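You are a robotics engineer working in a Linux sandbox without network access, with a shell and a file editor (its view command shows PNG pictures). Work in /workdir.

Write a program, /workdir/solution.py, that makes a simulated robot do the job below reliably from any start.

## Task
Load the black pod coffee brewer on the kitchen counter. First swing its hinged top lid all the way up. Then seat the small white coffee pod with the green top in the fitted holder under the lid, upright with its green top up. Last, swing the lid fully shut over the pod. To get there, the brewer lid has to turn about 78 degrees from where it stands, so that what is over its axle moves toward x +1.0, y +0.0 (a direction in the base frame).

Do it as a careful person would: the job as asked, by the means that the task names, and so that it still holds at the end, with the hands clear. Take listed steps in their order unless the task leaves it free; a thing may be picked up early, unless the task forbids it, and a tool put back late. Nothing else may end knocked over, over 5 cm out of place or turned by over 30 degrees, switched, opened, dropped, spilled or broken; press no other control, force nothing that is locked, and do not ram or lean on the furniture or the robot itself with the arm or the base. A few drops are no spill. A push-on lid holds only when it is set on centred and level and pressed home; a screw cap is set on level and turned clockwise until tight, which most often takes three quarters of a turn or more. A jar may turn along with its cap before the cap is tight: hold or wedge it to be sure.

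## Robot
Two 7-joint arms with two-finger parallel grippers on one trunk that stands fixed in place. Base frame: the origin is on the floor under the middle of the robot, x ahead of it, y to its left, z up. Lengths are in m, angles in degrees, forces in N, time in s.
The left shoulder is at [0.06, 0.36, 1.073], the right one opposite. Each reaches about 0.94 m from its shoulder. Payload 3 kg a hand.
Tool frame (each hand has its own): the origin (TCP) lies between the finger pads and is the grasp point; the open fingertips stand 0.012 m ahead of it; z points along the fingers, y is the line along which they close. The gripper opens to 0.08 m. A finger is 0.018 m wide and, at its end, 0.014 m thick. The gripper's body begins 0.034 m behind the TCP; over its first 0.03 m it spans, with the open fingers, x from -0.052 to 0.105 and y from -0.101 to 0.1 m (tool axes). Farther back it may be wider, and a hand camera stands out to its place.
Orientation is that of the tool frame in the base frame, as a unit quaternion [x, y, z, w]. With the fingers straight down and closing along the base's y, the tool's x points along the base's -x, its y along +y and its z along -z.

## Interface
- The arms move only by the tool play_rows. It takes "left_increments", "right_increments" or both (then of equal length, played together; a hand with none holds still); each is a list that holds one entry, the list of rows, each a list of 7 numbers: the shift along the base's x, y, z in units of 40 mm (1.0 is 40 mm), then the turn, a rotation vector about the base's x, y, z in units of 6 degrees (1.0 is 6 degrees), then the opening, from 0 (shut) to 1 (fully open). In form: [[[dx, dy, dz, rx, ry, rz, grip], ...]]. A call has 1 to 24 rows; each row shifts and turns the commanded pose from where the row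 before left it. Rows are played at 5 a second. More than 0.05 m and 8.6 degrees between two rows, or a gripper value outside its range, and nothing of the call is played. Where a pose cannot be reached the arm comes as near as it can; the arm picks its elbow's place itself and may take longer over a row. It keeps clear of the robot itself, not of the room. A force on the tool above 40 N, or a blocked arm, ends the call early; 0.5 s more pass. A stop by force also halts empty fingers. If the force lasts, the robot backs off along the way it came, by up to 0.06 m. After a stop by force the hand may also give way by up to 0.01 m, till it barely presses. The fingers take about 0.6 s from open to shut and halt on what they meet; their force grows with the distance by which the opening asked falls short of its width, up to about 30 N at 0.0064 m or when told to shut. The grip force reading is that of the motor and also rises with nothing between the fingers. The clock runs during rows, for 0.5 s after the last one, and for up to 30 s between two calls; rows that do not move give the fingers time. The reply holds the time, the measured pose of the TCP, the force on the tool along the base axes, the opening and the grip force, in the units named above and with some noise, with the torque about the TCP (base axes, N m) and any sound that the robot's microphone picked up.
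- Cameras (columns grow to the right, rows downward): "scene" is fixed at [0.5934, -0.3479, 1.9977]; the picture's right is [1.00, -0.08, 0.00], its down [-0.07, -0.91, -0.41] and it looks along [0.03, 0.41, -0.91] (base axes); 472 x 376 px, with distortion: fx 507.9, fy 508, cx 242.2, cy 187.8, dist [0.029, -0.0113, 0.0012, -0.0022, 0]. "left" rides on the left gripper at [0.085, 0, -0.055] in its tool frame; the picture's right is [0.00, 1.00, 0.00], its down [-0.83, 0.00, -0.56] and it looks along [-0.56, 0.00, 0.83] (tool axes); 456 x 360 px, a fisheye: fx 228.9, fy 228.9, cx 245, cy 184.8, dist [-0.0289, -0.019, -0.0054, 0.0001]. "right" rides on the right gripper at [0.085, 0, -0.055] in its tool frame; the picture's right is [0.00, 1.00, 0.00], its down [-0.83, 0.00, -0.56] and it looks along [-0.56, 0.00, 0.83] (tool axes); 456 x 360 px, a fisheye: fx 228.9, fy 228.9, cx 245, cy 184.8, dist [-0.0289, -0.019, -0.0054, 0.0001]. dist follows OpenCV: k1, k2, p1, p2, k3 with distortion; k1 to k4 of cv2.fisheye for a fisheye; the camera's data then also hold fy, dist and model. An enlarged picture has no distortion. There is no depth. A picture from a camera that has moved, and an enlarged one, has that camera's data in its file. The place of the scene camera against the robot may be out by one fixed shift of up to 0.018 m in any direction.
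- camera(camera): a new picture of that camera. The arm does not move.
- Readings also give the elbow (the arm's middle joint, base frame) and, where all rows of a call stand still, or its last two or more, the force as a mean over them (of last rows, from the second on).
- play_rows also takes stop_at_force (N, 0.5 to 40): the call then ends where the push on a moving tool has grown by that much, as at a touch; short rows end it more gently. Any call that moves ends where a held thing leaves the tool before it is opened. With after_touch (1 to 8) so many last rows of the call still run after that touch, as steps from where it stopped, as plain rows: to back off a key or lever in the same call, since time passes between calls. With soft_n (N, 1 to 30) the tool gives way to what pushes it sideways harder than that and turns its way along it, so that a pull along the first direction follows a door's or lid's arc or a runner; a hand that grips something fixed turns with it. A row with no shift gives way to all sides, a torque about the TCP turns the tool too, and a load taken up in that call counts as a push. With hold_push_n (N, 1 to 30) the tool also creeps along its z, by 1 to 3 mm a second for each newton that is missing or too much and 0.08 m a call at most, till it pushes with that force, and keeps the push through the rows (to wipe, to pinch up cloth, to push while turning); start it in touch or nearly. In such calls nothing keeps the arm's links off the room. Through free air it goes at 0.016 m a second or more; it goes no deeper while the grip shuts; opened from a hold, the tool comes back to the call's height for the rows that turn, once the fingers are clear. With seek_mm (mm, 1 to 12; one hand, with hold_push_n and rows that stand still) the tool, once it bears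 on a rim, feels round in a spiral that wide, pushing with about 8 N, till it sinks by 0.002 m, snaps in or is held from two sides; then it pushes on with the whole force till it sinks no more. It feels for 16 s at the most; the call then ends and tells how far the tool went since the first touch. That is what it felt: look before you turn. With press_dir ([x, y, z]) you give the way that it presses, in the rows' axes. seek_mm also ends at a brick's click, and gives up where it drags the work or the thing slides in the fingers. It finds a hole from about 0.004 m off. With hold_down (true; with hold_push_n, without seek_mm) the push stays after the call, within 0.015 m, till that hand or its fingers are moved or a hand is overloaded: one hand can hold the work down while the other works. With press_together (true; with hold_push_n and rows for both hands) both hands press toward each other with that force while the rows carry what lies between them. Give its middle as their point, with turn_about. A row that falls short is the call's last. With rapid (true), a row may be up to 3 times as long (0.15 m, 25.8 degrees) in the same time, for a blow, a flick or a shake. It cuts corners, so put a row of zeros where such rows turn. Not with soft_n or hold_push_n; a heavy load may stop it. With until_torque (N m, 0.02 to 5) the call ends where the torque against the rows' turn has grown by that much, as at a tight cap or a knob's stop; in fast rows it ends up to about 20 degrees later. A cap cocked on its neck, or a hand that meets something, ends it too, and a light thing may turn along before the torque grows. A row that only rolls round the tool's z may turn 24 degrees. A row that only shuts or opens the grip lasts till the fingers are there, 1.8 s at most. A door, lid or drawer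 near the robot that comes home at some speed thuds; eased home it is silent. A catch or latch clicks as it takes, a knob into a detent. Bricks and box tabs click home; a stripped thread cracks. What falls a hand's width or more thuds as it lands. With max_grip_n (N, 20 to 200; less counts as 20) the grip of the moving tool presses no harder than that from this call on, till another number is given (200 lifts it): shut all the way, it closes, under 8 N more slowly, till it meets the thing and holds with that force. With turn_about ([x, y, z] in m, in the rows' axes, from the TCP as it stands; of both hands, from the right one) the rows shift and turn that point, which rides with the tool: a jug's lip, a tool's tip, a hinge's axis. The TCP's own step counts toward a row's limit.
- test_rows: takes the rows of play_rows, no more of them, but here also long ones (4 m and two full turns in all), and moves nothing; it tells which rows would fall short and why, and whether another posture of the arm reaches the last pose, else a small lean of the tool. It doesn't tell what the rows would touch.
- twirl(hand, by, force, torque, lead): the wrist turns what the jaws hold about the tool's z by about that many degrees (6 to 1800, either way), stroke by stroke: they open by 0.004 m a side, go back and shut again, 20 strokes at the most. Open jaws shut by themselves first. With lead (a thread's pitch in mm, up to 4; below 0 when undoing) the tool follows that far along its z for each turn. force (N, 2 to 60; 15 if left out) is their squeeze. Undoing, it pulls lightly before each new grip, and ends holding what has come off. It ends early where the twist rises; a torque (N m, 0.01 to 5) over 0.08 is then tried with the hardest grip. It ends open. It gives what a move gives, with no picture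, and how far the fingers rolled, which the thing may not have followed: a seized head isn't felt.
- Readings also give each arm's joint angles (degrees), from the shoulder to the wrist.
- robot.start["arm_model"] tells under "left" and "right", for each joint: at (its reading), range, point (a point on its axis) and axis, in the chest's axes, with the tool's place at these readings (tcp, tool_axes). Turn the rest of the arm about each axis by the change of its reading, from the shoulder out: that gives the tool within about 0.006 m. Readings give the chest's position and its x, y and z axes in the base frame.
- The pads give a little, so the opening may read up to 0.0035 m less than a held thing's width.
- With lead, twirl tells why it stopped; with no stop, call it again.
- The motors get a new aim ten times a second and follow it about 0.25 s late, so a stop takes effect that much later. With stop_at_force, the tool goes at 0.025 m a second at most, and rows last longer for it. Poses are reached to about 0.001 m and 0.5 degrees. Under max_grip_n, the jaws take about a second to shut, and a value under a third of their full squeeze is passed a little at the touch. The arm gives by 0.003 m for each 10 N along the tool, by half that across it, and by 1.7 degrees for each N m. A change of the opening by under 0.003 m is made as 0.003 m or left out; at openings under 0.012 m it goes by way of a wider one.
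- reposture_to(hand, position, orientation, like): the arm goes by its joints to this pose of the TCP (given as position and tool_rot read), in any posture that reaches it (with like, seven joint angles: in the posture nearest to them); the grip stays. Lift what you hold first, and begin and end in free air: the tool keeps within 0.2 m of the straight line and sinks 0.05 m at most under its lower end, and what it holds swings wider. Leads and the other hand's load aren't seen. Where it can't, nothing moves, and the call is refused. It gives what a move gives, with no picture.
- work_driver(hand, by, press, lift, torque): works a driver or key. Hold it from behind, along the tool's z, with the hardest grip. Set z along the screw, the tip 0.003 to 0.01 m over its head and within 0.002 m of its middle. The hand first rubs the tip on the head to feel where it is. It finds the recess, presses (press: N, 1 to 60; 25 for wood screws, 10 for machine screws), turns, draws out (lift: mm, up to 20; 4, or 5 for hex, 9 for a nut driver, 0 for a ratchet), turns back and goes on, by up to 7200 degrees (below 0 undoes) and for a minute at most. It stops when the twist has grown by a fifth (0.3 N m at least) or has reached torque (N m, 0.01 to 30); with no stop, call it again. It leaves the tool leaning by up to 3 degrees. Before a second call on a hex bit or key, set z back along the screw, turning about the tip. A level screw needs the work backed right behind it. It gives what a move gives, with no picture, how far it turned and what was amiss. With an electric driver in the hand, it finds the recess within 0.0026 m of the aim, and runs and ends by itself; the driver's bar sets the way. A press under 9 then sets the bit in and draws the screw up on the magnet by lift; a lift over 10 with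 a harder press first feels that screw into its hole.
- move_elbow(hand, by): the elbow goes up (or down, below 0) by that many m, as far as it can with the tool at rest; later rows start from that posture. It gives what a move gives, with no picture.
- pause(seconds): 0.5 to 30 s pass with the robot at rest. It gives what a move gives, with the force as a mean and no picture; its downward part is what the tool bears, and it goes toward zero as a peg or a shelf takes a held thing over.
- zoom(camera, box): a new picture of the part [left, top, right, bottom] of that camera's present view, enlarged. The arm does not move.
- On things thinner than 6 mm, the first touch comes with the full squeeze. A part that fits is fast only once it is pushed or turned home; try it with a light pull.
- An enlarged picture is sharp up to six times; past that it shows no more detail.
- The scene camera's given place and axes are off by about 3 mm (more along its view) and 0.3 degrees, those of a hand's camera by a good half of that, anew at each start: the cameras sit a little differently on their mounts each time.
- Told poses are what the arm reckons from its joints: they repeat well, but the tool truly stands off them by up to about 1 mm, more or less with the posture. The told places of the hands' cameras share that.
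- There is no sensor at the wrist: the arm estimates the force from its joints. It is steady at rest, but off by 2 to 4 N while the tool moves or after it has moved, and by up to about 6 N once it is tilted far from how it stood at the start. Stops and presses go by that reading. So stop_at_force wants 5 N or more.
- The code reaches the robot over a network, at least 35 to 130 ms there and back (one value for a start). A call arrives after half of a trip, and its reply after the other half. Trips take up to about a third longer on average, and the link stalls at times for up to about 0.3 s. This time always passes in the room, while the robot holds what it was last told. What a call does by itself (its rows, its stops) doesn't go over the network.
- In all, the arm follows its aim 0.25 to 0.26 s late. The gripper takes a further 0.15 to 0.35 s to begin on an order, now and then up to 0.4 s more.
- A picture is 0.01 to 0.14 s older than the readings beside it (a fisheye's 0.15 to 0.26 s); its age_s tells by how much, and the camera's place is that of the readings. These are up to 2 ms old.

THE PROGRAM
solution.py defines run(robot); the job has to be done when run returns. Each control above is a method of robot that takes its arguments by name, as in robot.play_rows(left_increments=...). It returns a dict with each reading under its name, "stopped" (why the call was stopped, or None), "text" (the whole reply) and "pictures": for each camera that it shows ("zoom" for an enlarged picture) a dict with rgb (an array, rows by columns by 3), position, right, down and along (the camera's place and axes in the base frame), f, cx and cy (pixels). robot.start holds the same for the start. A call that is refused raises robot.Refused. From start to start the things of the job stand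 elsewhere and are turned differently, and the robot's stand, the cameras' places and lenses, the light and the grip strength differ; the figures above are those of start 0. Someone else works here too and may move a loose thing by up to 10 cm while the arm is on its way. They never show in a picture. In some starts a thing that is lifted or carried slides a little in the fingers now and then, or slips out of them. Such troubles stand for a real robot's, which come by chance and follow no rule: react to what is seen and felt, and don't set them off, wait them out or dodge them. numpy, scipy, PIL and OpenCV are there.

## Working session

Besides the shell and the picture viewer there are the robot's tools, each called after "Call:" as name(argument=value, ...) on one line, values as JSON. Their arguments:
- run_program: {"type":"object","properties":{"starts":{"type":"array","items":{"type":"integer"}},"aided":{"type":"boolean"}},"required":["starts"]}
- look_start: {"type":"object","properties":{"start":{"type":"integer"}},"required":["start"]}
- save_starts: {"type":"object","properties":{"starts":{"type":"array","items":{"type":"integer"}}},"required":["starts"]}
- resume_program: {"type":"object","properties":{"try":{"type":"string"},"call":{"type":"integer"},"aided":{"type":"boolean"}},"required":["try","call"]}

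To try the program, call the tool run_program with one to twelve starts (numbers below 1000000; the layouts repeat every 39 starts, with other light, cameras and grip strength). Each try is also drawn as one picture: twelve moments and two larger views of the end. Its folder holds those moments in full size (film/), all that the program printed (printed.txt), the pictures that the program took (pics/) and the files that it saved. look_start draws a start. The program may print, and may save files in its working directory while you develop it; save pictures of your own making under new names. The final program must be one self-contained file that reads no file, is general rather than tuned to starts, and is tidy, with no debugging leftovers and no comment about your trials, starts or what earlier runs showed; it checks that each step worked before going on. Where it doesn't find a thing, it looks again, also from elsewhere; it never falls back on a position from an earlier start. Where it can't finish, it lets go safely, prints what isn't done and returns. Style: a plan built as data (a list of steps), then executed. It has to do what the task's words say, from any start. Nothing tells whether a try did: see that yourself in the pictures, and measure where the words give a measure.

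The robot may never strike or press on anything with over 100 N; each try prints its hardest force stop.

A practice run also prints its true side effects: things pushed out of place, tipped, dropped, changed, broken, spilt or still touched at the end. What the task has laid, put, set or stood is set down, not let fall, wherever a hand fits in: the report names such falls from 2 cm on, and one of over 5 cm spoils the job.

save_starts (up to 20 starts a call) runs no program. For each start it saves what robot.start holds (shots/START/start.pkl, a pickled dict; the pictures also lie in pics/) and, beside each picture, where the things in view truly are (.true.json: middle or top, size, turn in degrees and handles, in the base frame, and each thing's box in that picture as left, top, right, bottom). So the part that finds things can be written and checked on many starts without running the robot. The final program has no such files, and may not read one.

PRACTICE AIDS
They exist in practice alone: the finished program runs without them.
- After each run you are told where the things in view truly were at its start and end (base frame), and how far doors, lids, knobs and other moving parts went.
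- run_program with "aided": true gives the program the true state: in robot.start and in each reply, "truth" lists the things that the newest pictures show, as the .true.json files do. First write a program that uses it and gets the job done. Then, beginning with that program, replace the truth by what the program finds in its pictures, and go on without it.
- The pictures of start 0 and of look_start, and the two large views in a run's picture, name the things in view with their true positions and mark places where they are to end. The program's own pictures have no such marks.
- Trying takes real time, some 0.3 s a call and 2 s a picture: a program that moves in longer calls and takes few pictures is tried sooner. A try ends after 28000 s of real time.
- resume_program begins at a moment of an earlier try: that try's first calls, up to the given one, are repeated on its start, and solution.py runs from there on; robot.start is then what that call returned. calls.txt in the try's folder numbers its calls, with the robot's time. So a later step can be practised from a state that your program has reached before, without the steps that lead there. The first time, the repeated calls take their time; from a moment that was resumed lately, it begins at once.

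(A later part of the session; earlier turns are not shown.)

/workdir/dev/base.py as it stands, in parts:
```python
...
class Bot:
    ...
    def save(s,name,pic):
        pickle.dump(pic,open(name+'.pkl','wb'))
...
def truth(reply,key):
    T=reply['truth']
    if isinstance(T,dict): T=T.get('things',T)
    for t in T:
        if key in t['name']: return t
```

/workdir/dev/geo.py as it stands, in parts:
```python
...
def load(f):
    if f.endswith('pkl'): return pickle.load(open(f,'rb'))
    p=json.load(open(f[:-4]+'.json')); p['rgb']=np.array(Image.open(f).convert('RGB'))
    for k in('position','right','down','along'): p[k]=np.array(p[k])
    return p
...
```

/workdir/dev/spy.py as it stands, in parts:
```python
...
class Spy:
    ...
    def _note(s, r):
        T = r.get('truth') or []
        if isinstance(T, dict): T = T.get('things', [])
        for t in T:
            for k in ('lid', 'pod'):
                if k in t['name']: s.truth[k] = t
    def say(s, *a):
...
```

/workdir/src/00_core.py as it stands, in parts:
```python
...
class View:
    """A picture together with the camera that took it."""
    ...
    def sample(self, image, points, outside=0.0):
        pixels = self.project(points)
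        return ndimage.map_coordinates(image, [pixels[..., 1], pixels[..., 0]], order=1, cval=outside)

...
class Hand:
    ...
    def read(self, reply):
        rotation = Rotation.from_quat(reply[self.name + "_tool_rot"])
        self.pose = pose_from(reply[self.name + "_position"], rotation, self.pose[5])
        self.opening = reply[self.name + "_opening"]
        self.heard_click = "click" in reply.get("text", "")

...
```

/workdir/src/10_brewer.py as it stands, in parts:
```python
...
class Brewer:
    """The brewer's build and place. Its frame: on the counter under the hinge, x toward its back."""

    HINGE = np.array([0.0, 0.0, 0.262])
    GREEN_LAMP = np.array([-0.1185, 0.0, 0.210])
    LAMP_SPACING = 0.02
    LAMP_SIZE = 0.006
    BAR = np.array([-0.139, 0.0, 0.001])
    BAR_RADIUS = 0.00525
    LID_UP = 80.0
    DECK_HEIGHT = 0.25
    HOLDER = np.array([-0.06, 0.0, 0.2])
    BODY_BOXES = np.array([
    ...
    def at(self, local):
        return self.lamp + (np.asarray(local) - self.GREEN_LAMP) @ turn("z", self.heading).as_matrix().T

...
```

Call:
run_program(starts=[0,2,9,15,18,19,20,22], aided=true)

```text
start 0: the program crashed; ended at 44 s after 30 calls; force stops 0; side effects: none; picture: runs/012_start0/film.png
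truly, at the start (base frame, m): brewer lid middle [0.735, -0.12, 1.173], turned to -0.0 degrees (shut 0.0, open 80.0); decaf coffee pod middle [0.725, 0.121, 0.932], turned -38.0 degrees; cup size dial middle [0.672, -0.078, 1.132], turned to 60.0 degrees (shut 0.0, open 120.0); brew button middle [0.676, -0.16, 1.132], slid to -0.0 (shut 0.0, open 0.003)
truly, at the end (base frame, m): brewer lid middle [0.785, -0.12, 1.231], turned to 80.0 degrees (shut 0.0, open 80.0); decaf coffee pod middle [0.725, 0.121, 0.932], turned -38.0 degrees; pod holder top [0.735, -0.12, 1.11], turned -90.0 degrees; cup size dial middle [0.672, -0.078, 1.132], turned to 60.0 degrees (shut 0.0, open 120.0); brew button middle [0.676, -0.16, 1.132], slid to -0.0 (shut 0.0, open 0.003); pod coffee brewer middle [0.825, -0.12, 1.04], turned -90.0 degrees; sea salt box middle [0.82, 0.37, 1.01], turned -135.0 degrees; chili flakes jar middle [0.735, 0.415, 0.962], turned -135.0 degrees; dishwasher start button middle [0.576, 0.045, 0.812], slid to -0.0 (shut 0.0, open 0.003); radio tuning knob middle [0.879, 0.415, 1.258], turned to 40.0 degrees (shut 0.0, open 240.0); brewer water tank middle [0.925, -0.12, 1.028], turned 180.0 degrees; shaker lid middle [0.75, 0.525, 1.099], turned 180.0 degrees; bug lamp middle [1.095, 0.18, 1.06], turned -118.0 degrees; shaker cup middle [0.75, 0.525, 0.993], turned 180.0 degrees
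truly, parts that move: brewer lid turns from 0 (shut) to 80 (open) degrees: -0 at the start, -0 to 80 on the way, 80 at the end; cup size dial turns from 0 (shut) to 120 (open) degrees: 60 at the start, 60 to 60 on the way, 60 at the end; brew button slides from 0 (shut) to 3 (open) mm: -0 at the start, -0 to -0 on the way, -0 at the end; dishwasher start button slides from 0 (shut) to 3 (open) mm: -0 at the start, -0 to -0 on the way, -0 at the end; dishwasher dial turns from 0 (shut) to 120 (open) degrees: 0 at the start, 0 to 0 on the way, 0 at the end; bug lamp switch turns from 0 (shut) to 40 (open) degrees: -0 at the start, -0 to -0 on the way, -0 at the end; radio tuning knob turns from 0 (shut) to 240 (open) degrees: 40 at the start, 40 to 40 on the way, 40 at the end
[ 4.4  1.7 -2.4] [ 1.8  0.8 -0.5] [ 6.1  0.8 -2.8] [ 6.1  0.8 -1.9] w 0.0098 F [(1.9, 0.0, 1.172), (-4.9, 0.1, 1.172), (1.9, 2.8, 1.172), (0.4, 2.9, 1.172), (1.1, 5.2, 1.172)] True 79.3 lid (80.0, [0.795, -0.12, 1.172]) pod ([0.825, -0.12, 1.04], 0, -90.0)
Traceback (most recent call last):
  File "solution.py", line 377, in run
    L.move(shifted(g, [-0.05 if h > 0.15 else -0.03, 0, h])); R.tag = tag; L.camera.close_up(np.array(R.truth['pod']['centre']), 0.07)
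    ~~~~~~^^^^^^^^^^^^^^^^^^^^^^^^^^^^^^^^^^^^^^^^^^^^^^^^^^
  File "solution.py", line 192, in move
    stopped = self.play(self.rows([*path, path[-1]], step, 8))
  File "solution.py", line 184, in play
    reply = self.robot.play_rows(**{self.name + "_increments": [rows[first:first + 24]]}, **options)
  File "solution.py", line 337, in call
    (r['stopped'] or '')[:60], [l for l in r['text'].split('\n') if 'heard' in l], s.brief())
                                                                                   ~~~~~~~^^
  File "solution.py", line 324, in brief
    return f"lid {l and (l['now'], l['pivot'])} pod {p and (p['centre'], p['tilt'], p['yaw'])}"
                         ~^^^^^^^
KeyError: 'now'

start 2: the program ran to its end; ended at 45 s after 33 calls; force stops 0; side effects: none; picture: runs/012_start2/film.png
truly, at the start (base frame, m): brewer lid middle [0.835, -0.12, 1.173], turned to -0.0 degrees (shut 0.0, open 80.0); decaf coffee pod middle [0.799, 0.038, 0.932], turned 158.0 degrees
truly, at the end (base frame, m): brewer lid middle [0.886, -0.12, 1.231], turned to 80.0 degrees (shut 0.0, open 80.0); decaf coffee pod middle [0.799, 0.038, 0.932], turned 158.0 degrees; pod holder top [0.835, -0.12, 1.11], turned -90.0 degrees; cup size dial middle [0.772, -0.078, 1.132], turned to 60.0 degrees (shut 0.0, open 120.0); brew button middle [0.776, -0.16, 1.132], slid to -0.0 (shut 0.0, open 0.003); pod coffee brewer middle [0.925, -0.12, 1.04], turned -90.0 degrees; dishwasher start button middle [0.676, 0.045, 0.812], slid to -0.0 (shut 0.0, open 0.003); brewer water tank middle [1.025, -0.12, 1.028], turned 180.0 degrees; sea salt box middle [0.92, 0.37, 1.01], turned -135.0 degrees; chili flakes jar middle [0.835, 0.415,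 0.962], turned -135.0 degrees
truly, parts that move: brewer lid turns from 0 (shut) to 80 (open) degrees: -0 at the start, -0 to 80 on the way, 80 at the end; brew button slides from 0 (shut) to 3 (open) mm: -0 at the start, -0 to -0 on the way, -0 at the end; cup size dial turns from 0 (shut) to 120 (open) degrees: 60 at the start, 60 to 60 on the way, 60 at the end; dishwasher start button slides from 0 (shut) to 3 (open) mm: -0 at the start, -0 to -0 on the way, -0 at the end; dishwasher dial turns from 0 (shut) to 120 (open) degrees: 0 at the start, 0 to 0 on the way, 0 at the end; bug lamp switch turns from 0 (shut) to 40 (open) degrees: -0 at the start, -0 to -0 on the way, -0 at the end
[ 4.6 -3.   0.3] [ 2.6 -2.1  0.6] [ 1.6 -2.4  2.5] [ 1.6 -2.4  1.2] w 0.0096 F [(-0.9, 0.0, 1.172), (-6.0, 0.1, 1.172), (-1.1, 3.3, 1.172), (-1.5, 3.0, 1.172), (-1.5, 5.2, 1.172)] True 80.3 lid (80.0, [0.895, -0.12, 1.172]) pod ([0.925, -0.12, 1.04], 0, -90.0)

start 9: the program crashed; ended at 45 s after 30 calls; force stops 0; side effects: none; picture: runs/012_start9/film.png
truly, at the start (base frame, m): brewer lid middle [0.835, -0.12, 1.173], turned to -0.0 degrees (shut 0.0, open 80.0); decaf coffee pod middle [0.834, 0.279, 0.932], turned 70.0 degrees
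truly, at the end (base frame, m): brewer lid middle [0.885, -0.12, 1.231], turned to 80.0 degrees (shut 0.0, open 80.0); decaf coffee pod middle [0.834, 0.279, 0.932], turned 70.0 degrees; pod holder top [0.835, -0.12, 1.11], turned -90.0 degrees; sea salt box middle [0.92, 0.37, 1.01], turned -135.0 degrees; chili flakes jar middle [0.835, 0.415, 0.962], turned -135.0 degrees; radio tuning knob middle [0.979, 0.415, 1.258], turned to 40.0 degrees (shut 0.0, open 240.0); shaker lid middle [0.85, 0.525, 1.099], turned 180.0 degrees; shaker cup middle [0.85, 0.525, 0.993], turned 180.0 degrees; cup size dial middle [0.772, -0.078, 1.132], turned to 60.0 degrees (shut 0.0, open 120.0); drink mix tub middle [0.85, 0.65, 0.957], turned -135.0 degrees; dishwasher start button middle [0.676, 0.045, 0.812], slid to -0.0 (shut 0.0, open 0.003); bug lamp middle [1.195, 0.18, 1.06], turned -118.0 degrees; pod coffee brewer middle [0.925, -0.12, 1.04], turned -90.0 degrees; brew button middle [0.776, -0.16, 1.132], slid to -0.0 (shut 0.0, open 0.003)
truly, parts that move: brewer lid turns from 0 (shut) to 80 (open) degrees: -0 at the start, -0 to 80 on the way, 80 at the end; brew button slides from 0 (shut) to 3 (open) mm: -0 at the start, -0 to -0 on the way, -0 at the end; cup size dial turns from 0 (shut) to 120 (open) degrees: 60 at the start, 60 to 60 on the way, 60 at the end; dishwasher start button slides from 0 (shut) to 3 (open) mm: -0 at the start, -0 to -0 on the way, -0 at the end; dishwasher dial turns from 0 (shut) to 120 (open) degrees: 0 at the start, 0 to 0 on the way, 0 at the end; bug lamp switch turns from 0 (shut) to 40 (open) degrees: -0 at the start, -0 to -0 on the way, -0 at the end; radio tuning knob turns from 0 (shut) to 240 (open) degrees: 40 at the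 start, 40 to 40 on the way, 40 at the end; radio power button slides from 0 (shut) to 3 (open) mm: -0 at the start, -0 to -0 on the way, -0 at the end
[ 0.5 -1.1  4.8] [ 3.4 -0.3  3.4] [ 2.1 -0.3  3.5] [ 2.1 -0.3 -0.3] w 0.0094 F [(0.5, -0.0, 1.172), (-4.5, 0.1, 1.172), (0.3, 3.6, 1.172), (-0.1, 3.0, 1.172), (-1.1, 4.9, 1.172)] True 80.5 lid (80.0, [0.895, -0.12, 1.172]) pod ([0.925, -0.12, 1.04], 0, -90.0)
Traceback (most recent call last):
  File "solution.py", line 377, in run
    L.move(shifted(g, [-0.05 if h > 0.15 else -0.03, 0, h])); R.tag = tag; L.camera.close_up(np.array(R.truth['pod']['centre']), 0.07)
    ~~~~~~^^^^^^^^^^^^^^^^^^^^^^^^^^^^^^^^^^^^^^^^^^^^^^^^^^
  File "solution.py", line 192, in move
    stopped = self.play(self.rows([*path, path[-1]], step, 8))
  File "solution.py", line 184, in play
    reply = self.robot.play_rows(**{self.name + "_increments": [rows[first:first + 24]]}, **options)
  File "solution.py", line 337, in call
    (r['stopped'] or '')[:60], [l for l in r['text'].split('\n') if 'heard' in l], s.brief())
                                                                                   ~~~~~~~^^
  File "solution.py", line 324, in brief
    return f"lid {l and (l['now'], l['pivot'])} pod {p and (p['centre'], p['tilt'], p['yaw'])}"
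                         ~^^^^^^^
KeyError: 'now'

start 15: the program ran to its end; ended at 45 s after 33 calls; force stops 0; side effects: none; picture: runs/012_start15/film.png
truly, at the start (base frame, m): brewer lid middle [0.785, -0.17, 1.173], turned to -0.0 degrees (shut 0.0, open 80.0); decaf coffee pod middle [0.797, 0.02, 0.932], turned -170.0 degrees
truly, at the end (base frame, m): brewer lid middle [0.836, -0.17, 1.231], turned to 80.0 degrees (shut 0.0, open 80.0); decaf coffee pod middle [0.797, 0.02, 0.932], turned -170.0 degrees; pod holder top [0.785, -0.17, 1.11], turned -90.0 degrees; cup size dial middle [0.722, -0.128, 1.132], turned to 60.0 degrees (shut 0.0, open 120.0); pod coffee brewer middle [0.875, -0.17, 1.04], turned -90.0 degrees; brew button middle [0.726, -0.21, 1.132], slid to -0.0 (shut 0.0, open 0.003); brewer water tank middle [0.975, -0.17, 1.028], turned 180.0 degrees; dishwasher start button middle [0.626, -0.005, 0.812], slid to -0.0 (shut 0.0, open 0.003); sea salt box middle [0.87, 0.32, 1.01], turned -135.0 degrees; bug lamp switch middle [1.068, 0.097, 1.182], turned to -0.0 degrees (shut 0.0, open 40.0); chili flakes jar middle [0.785, 0.365, 0.962], turned -135.0 degrees; bug lamp middle [1.145, 0.13, 1.06], turned -118.0 degrees; bug lamp tray middle [1.137, 0.134, 0.93], slid to 0.0 (shut 0.0, open 0.06); radio tuning knob middle [0.929, 0.365, 1.258], turned to 40.0 degrees (shut 0.0, open 240.0)
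truly, parts that move: brewer lid turns from 0 (shut) to 80 (open) degrees: -0 at the start, -0 to 80 on the way, 80 at the end; brew button slides from 0 (shut) to 3 (open) mm: -0 at the start, -0 to -0 on the way, -0 at the end; cup size dial turns from 0 (shut) to 120 (open) degrees: 60 at the start, 60 to 60 on the way, 60 at the end; dishwasher start button slides from 0 (shut) to 3 (open) mm: -0 at the start, -0 to -0 on the way, -0 at the end; dishwasher dial turns from 0 (shut) to 120 (open) degrees: 0 at the start, 0 to 0 on the way, 0 at the end; bug lamp switch turns from 0 (shut) to 40 (open) degrees: -0 at the start, -0 to -0 on the way, -0 at the end; radio tuning knob turns from 0 (shut) to 240 (open) degrees: 40 at the start, 40 to 40 on the way, 40 at the end; bug lamp tray slides from 0 (shut) to 60 (open) mm: 0 at the start, 0 to 0 on the way, 0 at the end
[4.4 1.4 0.7] [0.9 1.  2.5] [ 5.   1.1 -0.4] [ 5.   1.1 -0.9] w 0.0098 F [(1.4, -0.0, 1.172), (-5.2, 0.1, 1.172), (1.5, 2.6, 1.172), (-0.4, 2.7, 1.172), (1.2, 5.9, 1.172)] True 79.8 lid (80.0, [0.845, -0.17, 1.172]) pod ([0.875, -0.17, 1.04], 0, -90.0)

start 18: the program crashed; ended at 43 s after 30 calls; force stops 0; side effects: none; picture: runs/012_start18/film.png
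truly, at the start (base frame, m): brewer lid middle [0.835, -0.12, 1.173], turned to -0.0 degrees (shut 0.0, open 80.0); decaf coffee pod middle [0.841, 0.12, 0.932], turned -178.0 degrees
truly, at the end (base frame, m): brewer lid middle [0.886, -0.12, 1.231], turned to 80.0 degrees (shut 0.0, open 80.0); decaf coffee pod middle [0.841, 0.12, 0.932], turned -178.0 degrees; pod holder top [0.835, -0.12, 1.11], turned -90.0 degrees; cup size dial middle [0.772, -0.078, 1.132], turned to 60.0 degrees (shut 0.0, open 120.0); brew button middle [0.776, -0.16, 1.132], slid to -0.0 (shut 0.0, open 0.003); pod coffee brewer middle [0.925, -0.12, 1.04], turned -90.0 degrees; sea salt box middle [0.92, 0.37, 1.01], turned -135.0 degrees; chili flakes jar middle [0.835, 0.415, 0.962], turned -135.0 degrees; brewer water tank middle [1.025, -0.12, 1.028], turned 180.0 degrees; radio tuning knob middle [0.978, 0.415, 1.258], turned to 40.0 degrees (shut 0.0, open 240.0); dishwasher start button middle [0.676, 0.045, 0.812], slid to -0.0 (shut 0.0, open 0.003); shaker lid middle [0.85, 0.525, 1.099], turned -180.0 degrees; bug lamp middle [1.195, 0.18, 1.06], turned -118.0 degrees; shaker cup middle [0.85, 0.525, 0.993], turned -180.0 degrees
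truly, parts that move: brewer lid turns from 0 (shut) to 80 (open) degrees: -0 at the start, -0 to 80 on the way, 80 at the end; brew button slides from 0 (shut) to 3 (open) mm: -0 at the start, -0 to -0 on the way, -0 at the end; cup size dial turns from 0 (shut) to 120 (open) degrees: 60 at the start, 60 to 60 on the way, 60 at the end; dishwasher start button slides from 0 (shut) to 3 (open) mm: -0 at the start, -0 to -0 on the way, -0 at the end; dishwasher dial turns from 0 (shut) to 120 (open) degrees: 0 at the start, 0 to 0 on the way, 0 at the end; bug lamp switch turns from 0 (shut) to 40 (open) degrees: -0 at the start, -0 to -0 on the way, -0 at the end; radio tuning knob turns from 0 (shut) to 240 (open) degrees: 40 at the start, 40 to 40 on the way, 40 at the end
[ 2.3  0.4 -1. ] [ 4.3  0.6 -1.8] [ 3.3  0.4 -0.6] [ 3.3  0.4 -1.7] w 0.0095 F [(0.7, 0.0, 1.172), (-3.3, 0.1, 1.172), (2.6, 3.3, 1.172), (1.7, 3.0, 1.172), (1.7, 5.1, 1.172)] True 80.3 lid (80.0, [0.895, -0.12, 1.172]) pod ([0.925, -0.12, 1.04], 0, -90.0)
Traceback (most recent call last):
  File "solution.py", line 377, in run
    L.move(shifted(g, [-0.05 if h > 0.15 else -0.03, 0, h])); R.tag = tag; L.camera.close_up(np.array(R.truth['pod']['centre']), 0.07)
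    ~~~~~~^^^^^^^^^^^^^^^^^^^^^^^^^^^^^^^^^^^^^^^^^^^^^^^^^^
  File "solution.py", line 192, in move
    stopped = self.play(self.rows([*path, path[-1]], step, 8))
  File "solution.py", line 184, in play
    reply = self.robot.play_rows(**{self.name + "_increments": [rows[first:first + 24]]}, **options)
  File "solution.py", line 337, in call
    (r['stopped'] or '')[:60], [l for l in r['text'].split('\n') if 'heard' in l], s.brief())
                                                                                   ~~~~~~~^^
  File "solution.py", line 324, in brief
    return f"lid {l and (l['now'], l['pivot'])} pod {p and (p['centre'], p['tilt'], p['yaw'])}"
                         ~^^^^^^^
KeyError: 'now'

start 19: the program crashed; ended at 43 s after 30 calls; force stops 0; side effects: none; picture: runs/012_start19/film.png
truly, at the start (base frame, m): brewer lid middle [0.785, -0.17, 1.173], turned to -0.0 degrees (shut 0.0, open 80.0); decaf coffee pod middle [0.753, 0.247, 0.932], turned 71.0 degrees; brew button middle [0.726, -0.21, 1.132], slid to -0.0 (shut 0.0, open 0.003); cup size dial middle [0.722, -0.128, 1.132], turned to 60.0 degrees (shut 0.0, open 120.0)
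truly, at the end (base frame, m): brewer lid middle [0.835, -0.17, 1.231], turned to 79.3 degrees (shut 0.0, open 80.0); decaf coffee pod middle [0.753, 0.247, 0.932], turned 71.0 degrees; pod holder top [0.785, -0.17, 1.11], turned -90.0 degrees; sea salt box middle [0.87, 0.32, 1.01], turned -135.0 degrees; chili flakes jar middle [0.785, 0.365, 0.962], turned -135.0 degrees; shaker lid middle [0.8, 0.475, 1.099], turned -180.0 degrees; radio tuning knob middle [0.928, 0.365, 1.258], turned to 40.0 degrees (shut 0.0, open 240.0); shaker cup middle [0.8, 0.475, 0.993], turned -180.0 degrees; cup size dial middle [0.722, -0.128, 1.132], turned to 60.0 degrees (shut 0.0, open 120.0); radio power button middle [0.934, 0.55, 1.258], slid to -0.0 (shut 0.0, open 0.003); brew button middle [0.726, -0.21, 1.132], slid to -0.0 (shut 0.0, open 0.003); drink mix tub middle [0.8, 0.6, 0.957], turned -135.0 degrees; dishwasher start button middle [0.626, -0.005, 0.812], slid to -0.0 (shut 0.0, open 0.003)
truly, parts that move: brewer lid turns from 0 (shut) to 80 (open) degrees: -0 at the start, -0 to 80 on the way, 79.3 at the end; brew button slides from 0 (shut) to 3 (open) mm: -0 at the start, -0 to -0 on the way, -0 at the end; cup size dial turns from 0 (shut) to 120 (open) degrees: 60 at the start, 60 to 60 on the way, 60 at the end; dishwasher start button slides from 0 (shut) to 3 (open) mm: -0 at the start, -0 to -0 on the way, -0 at the end; dishwasher dial turns from 0 (shut) to 120 (open) degrees: 0 at the start, 0 to 0 on the way, 0 at the end; bug lamp switch turns from 0 (shut) to 40 (open) degrees: -0 at the start, -0 to -0 on the way, -0 at the end; radio tuning knob turns from 0 (shut) to 240 (open) degrees: 40 at the start, 40 to 40 on the way, 40 at the end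; radio power button slides from 0 (shut) to 3 (open) mm: -0 at the start, -0 to -0 on the way, -0 at the end
[ 4.  -0.8  0.3] [ 0.2 -0.9  2.1] [ 2.9 -1.   1. ] [ 2.9 -1.  -0.7] w 0.0096 F [(-0.6, 0.0, 1.172), (-6.7, 0.1, 1.172), (0.9, 2.6, 1.172), (1.2, 2.8, 1.172), (-0.2, 5.4, 1.172)] True 80.6 lid (79.3, [0.845, -0.17, 1.172]) pod ([0.875, -0.17, 1.04], 0, -90.0)
Traceback (most recent call last):
  File "solution.py", line 377, in run
    L.move(shifted(g, [-0.05 if h > 0.15 else -0.03, 0, h])); R.tag = tag; L.camera.close_up(np.array(R.truth['pod']['centre']), 0.07)
    ~~~~~~^^^^^^^^^^^^^^^^^^^^^^^^^^^^^^^^^^^^^^^^^^^^^^^^^^
  File "solution.py", line 192, in move
    stopped = self.play(self.rows([*path, path[-1]], step, 8))
  File "solution.py", line 184, in play
    reply = self.robot.play_rows(**{self.name + "_increments": [rows[first:first + 24]]}, **options)
  File "solution.py", line 337, in call
    (r['stopped'] or '')[:60], [l for l in r['text'].split('\n') if 'heard' in l], s.brief())
                                                                                   ~~~~~~~^^
  File "solution.py", line 324, in brief
    return f"lid {l and (l['now'], l['pivot'])} pod {p and (p['centre'], p['tilt'], p['yaw'])}"
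                         ~^^^^^^^
KeyError: 'now'

start 20: the program crashed; ended at 44 s after 30 calls; force stops 0; side effects: none; picture: runs/012_start20/film.png
truly, at the start (base frame, m): brewer lid middle [0.785, -0.12, 1.173], turned to -0.0 degrees (shut 0.0, open 80.0); decaf coffee pod middle [0.713, 0.257, 0.932], turned -70.0 degrees
truly, at the end (base frame, m): brewer lid middle [0.836, -0.12, 1.231], turned to 80.0 degrees (shut 0.0, open 80.0); decaf coffee pod middle [0.713, 0.257, 0.932], turned -70.0 degrees; pod holder top [0.785, -0.12, 1.11], turned -90.0 degrees; sea salt box middle [0.87, 0.37, 1.01], turned -135.0 degrees; chili flakes jar middle [0.785, 0.415, 0.962], turned -135.0 degrees; shaker lid middle [0.8, 0.525, 1.099], turned -180.0 degrees; radio tuning knob middle [0.928, 0.415, 1.258], turned to 40.0 degrees (shut 0.0, open 240.0); cup size dial middle [0.723, -0.078, 1.132], turned to 60.0 degrees (shut 0.0, open 120.0); shaker cup middle [0.8, 0.525, 0.993], turned -180.0 degrees; brew button middle [0.726, -0.16, 1.132], slid to -0.0 (shut 0.0, open 0.003); dishwasher start button middle [0.626, 0.045, 0.812], slid to -0.0 (shut 0.0, open 0.003); pod coffee brewer middle [0.875, -0.12, 1.04], turned -90.0 degrees; radio power button middle [0.934, 0.6, 1.258], slid to -0.0 (shut 0.0, open 0.003)
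truly, parts that move: brewer lid turns from 0 (shut) to 80 (open) degrees: -0 at the start, -0 to 80 on the way, 80 at the end; brew button slides from 0 (shut) to 3 (open) mm: -0 at the start, -0 to -0 on the way, -0 at the end; cup size dial turns from 0 (shut) to 120 (open) degrees: 60 at the start, 60 to 60 on the way, 60 at the end; dishwasher start button slides from 0 (shut) to 3 (open) mm: -0 at the start, -0 to -0 on the way, -0 at the end; dishwasher dial turns from 0 (shut) to 120 (open) degrees: 0 at the start, 0 to 0 on the way, 0 at the end; bug lamp switch turns from 0 (shut) to 40 (open) degrees: -0 at the start, -0 to -0 on the way, -0 at the end; radio tuning knob turns from 0 (shut) to 240 (open) degrees: 40 at the start, 40 to 40 on the way, 40 at the end; radio power button slides from 0 (shut) to 3 (open) mm: -0 at the start, -0 to -0 on the way, -0 at the end
[ 9.7  2.1 -3.9] [ 5.7  1.1 -1.6] [ 4.3  0.9 -0.3] [ 4.3  0.9 -1.1] w 0.0098 F [(-1.0, 0.0, 1.172), (-8.1, 0.1, 1.172), (0.5, 4.4, 1.172), (-0.8, 4.3, 1.172), (-0.2, 5.2, 1.172)] True 79.7 lid (80.0, [0.845, -0.12, 1.172]) pod ([0.875, -0.12, 1.04], 0, -90.0)
Traceback (most recent call last):
  File "solution.py", line 377, in run
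    L.move(shifted(g, [-0.05 if h > 0.15 else -0.03, 0, h])); R.tag = tag; L.camera.close_up(np.array(R.truth['pod']['centre']), 0.07)
    ~~~~~~^^^^^^^^^^^^^^^^^^^^^^^^^^^^^^^^^^^^^^^^^^^^^^^^^^
  File "solution.py", line 192, in move
    stopped = self.play(self.rows([*path, path[-1]], step, 8))
  File "solution.py", line 184, in play
    reply = self.robot.play_rows(**{self.name + "_increments": [rows[first:first + 24]]}, **options)
  File "solution.py", line 337, in call
    (r['stopped'] or '')[:60], [l for l in r['text'].split('\n') if 'heard' in l], s.brief())
                                                                                   ~~~~~~~^^
  File "solution.py", line 324, in brief
    return f"lid {l and (l['now'], l['pivot'])} pod {p and (p['centre'], p['tilt'], p['yaw'])}"
                         ~^^^^^^^
KeyError: 'now'

start 22: the program crashed; ended at 44 s after 30 calls; force stops 0; side effects: none; picture: runs/012_start22/film.png
truly, at the start (base frame, m): brewer lid middle [0.785, -0.17, 1.173], turned to -0.0 degrees (shut 0.0, open 80.0); decaf coffee pod middle [0.866, 0.211, 0.932], turned 174.0 degrees; brew button middle [0.726, -0.21, 1.132], slid to -0.0 (shut 0.0, open 0.003); cup size dial middle [0.722, -0.128, 1.132], turned to 60.0 degrees (shut 0.0, open 120.0)
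truly, at the end (base frame, m): brewer lid middle [0.836, -0.17, 1.231], turned to 80.0 degrees (shut 0.0, open 80.0); decaf coffee pod middle [0.866, 0.211, 0.932], turned 174.0 degrees; pod holder top [0.785, -0.17, 1.11], turned -90.0 degrees; sea salt box middle [0.87, 0.32, 1.01], turned -135.0 degrees; radio tuning knob middle [0.928, 0.365, 1.258], turned to 40.0 degrees (shut 0.0, open 240.0); chili flakes jar middle [0.785, 0.365, 0.962], turned -135.0 degrees; shaker lid middle [0.8, 0.475, 1.099], turned -180.0 degrees; shaker cup middle [0.8, 0.475, 0.993], turned -180.0 degrees; bug lamp middle [1.145, 0.13, 1.06], turned -118.0 degrees; cup size dial middle [0.722, -0.128, 1.132], turned to 60.0 degrees (shut 0.0, open 120.0); brew button middle [0.726, -0.21, 1.132], slid to -0.0 (shut 0.0, open 0.003); pod coffee brewer middle [0.875, -0.17, 1.04], turned -90.0 degrees; bug lamp tray middle [1.137, 0.134, 0.93], slid to 0.0 (shut 0.0, open 0.06); brewer water tank middle [0.975, -0.17, 1.028], turned 180.0 degrees; drink mix tub middle [0.8, 0.6, 0.957], turned -135.0 degrees; dishwasher start button middle [0.626, -0.005, 0.812], slid to -0.0 (shut 0.0, open 0.003)
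truly, parts that move: brewer lid turns from 0 (shut) to 80 (open) degrees: -0 at the start, -0 to 80 on the way, 80 at the end; brew button slides from 0 (shut) to 3 (open) mm: -0 at the start, -0 to -0 on the way, -0 at the end; cup size dial turns from 0 (shut) to 120 (open) degrees: 60 at the start, 60 to 60 on the way, 60 at the end; dishwasher start button slides from 0 (shut) to 3 (open) mm: -0 at the start, -0 to -0 on the way, -0 at the end; dishwasher dial turns from 0 (shut) to 120 (open) degrees: 0 at the start, 0 to 0 on the way, 0 at the end; bug lamp switch turns from 0 (shut) to 40 (open) degrees: -0 at the start, -0 to -0 on the way, -0 at the end; radio tuning knob turns from 0 (shut) to 240 (open) degrees: 40 at the start, 40 to 40 on the way, 40 at the end; radio power button slides from 0 (shut) to 3 (open) mm: -0 at the start, -0 to -0 on the way, -0 at the end
[13.5  0.6 -3.3] [ 6.3 -0.1  0.3] [ 1.6 -0.   3.1] [ 1.6 -0.   0.3] w 0.0097 F [(-1.4, 0.0, 1.172), (-5.5, 0.2, 1.172), (-2.0, 2.8, 1.172), (-3.6, 3.3, 1.172), (-1.5, 5.0, 1.172)] True 79.9 lid (80.0, [0.845, -0.17, 1.172]) pod ([0.875, -0.17, 1.04], 0, -90.0)
Traceback (most recent call last):
  File "solution.py", line 377, in run
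    L.move(shifted(g, [-0.05 if h > 0.15 else -0.03, 0, h])); R.tag = tag; L.camera.close_up(np.array(R.truth['pod']['centre']), 0.07)
    ~~~~~~^^^^^^^^^^^^^^^^^^^^^^^^^^^^^^^^^^^^^^^^^^^^^^^^^^
  File "solution.py", line 192, in move
    stopped = self.play(self.rows([*path, path[-1]], step, 8))
  File "solution.py", line 184, in play
    reply = self.robot.play_rows(**{self.name + "_increments": [rows[first:first + 24]]}, **options)
  File "solution.py", line 337, in call
    (r['stopped'] or '')[:60], [l for l in r['text'].split('\n') if 'heard' in l], s.brief())
                                                                                   ~~~~~~~^^
  File "solution.py", line 324, in brief
    return f"lid {l and (l['now'], l['pivot'])} pod {p and (p['centre'], p['tilt'], p['yaw'])}"
                         ~^^^^^^^
KeyError: 'now'
```

```bash
cd /workdir; python3 - <<'EOF'
s=open('dev/spy.py').read()
s=s.replace("""            for k in ('lid', 'pod'):
                if k in t['name']: s.truth[k] = t""","""            k = {'brewer lid': 'lid', 'decaf coffee pod': 'pod'}.get(t['name'])
            if k: s.truth[k] = t""")
open('dev/spy.py','w').write(s)
EOF
sed -i 's/GREEN_LAMP = np.array(\[-0.1185/GREEN_LAMP = np.array([-0.116/' src/10_brewer.py
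ls runs/012_start0/*.pkl
cat > dev/t_warp.py <<'EOF'
import sys,glob,pickle,json; sys.path.insert(0,'/workdir')
exec(open('/workdir/src/00_core.py').read()+open('/workdir/src/10_brewer.py').read())
from PIL import Image
def true_brewer(start):
    T=json.load(open(glob.glob(f'/workdir/shots/{start%39}/pics/*scene.true.json')[0]))['things']
    V=np.array([t for t in T if t['name']=='brewer lid'][0]['pivot']); return Brewer(V+Brewer.GREEN_LAMP-Brewer.HINGE)
if __name__=='__main__':
  ims=[]
  for d in sorted(glob.glob('/workdir/runs/012_start*')):
    B=true_brewer(int(d.split('start')[1]))
    X,Y=np.meshgrid(np.arange(0.3,-0.35,-0.004),np.arange(0.8,-0.4,-0.004),indexing='ij'); P=B.at(np.stack([X,Y,0*X],-1))
    row=[]
    for c in('left','right','scene'):
        v=View(pickle.load(open(glob.glob(d+f'/*{c}_camera_lookout.pkl')[0],'rb')))
        row.append(np.stack([v.sample(v.rgb[...,k],P) for k in range(3)],-1))
    ims.append(np.hstack(row))
  im=np.vstack(ims); Image.fromarray((255*(im/255)**0.6).astype(np.uint8)).save('/tmp/w.png')
EOF
python3 dev/t_warp.py
```

```text
runs/012_start0/p003_left_camera_lookout.pkl
runs/012_start0/p004_right_camera_lookout.pkl
runs/012_start0/p005_scene_camera_lookout.pkl
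runs/012_start0/p006_right_zoom_far.pkl
runs/012_start0/p007_left_zoom_far.pkl
runs/012_start0/p009_right_zoom_near.pkl
runs/012_start0/p011_right_zoom_a0.pkl
runs/012_start0/p026_right_zoom_a80.pkl
runs/012_start0/p028_left_zoom_podfar.pkl
runs/012_start0/p029_scene_zoom_podfar.pkl
```

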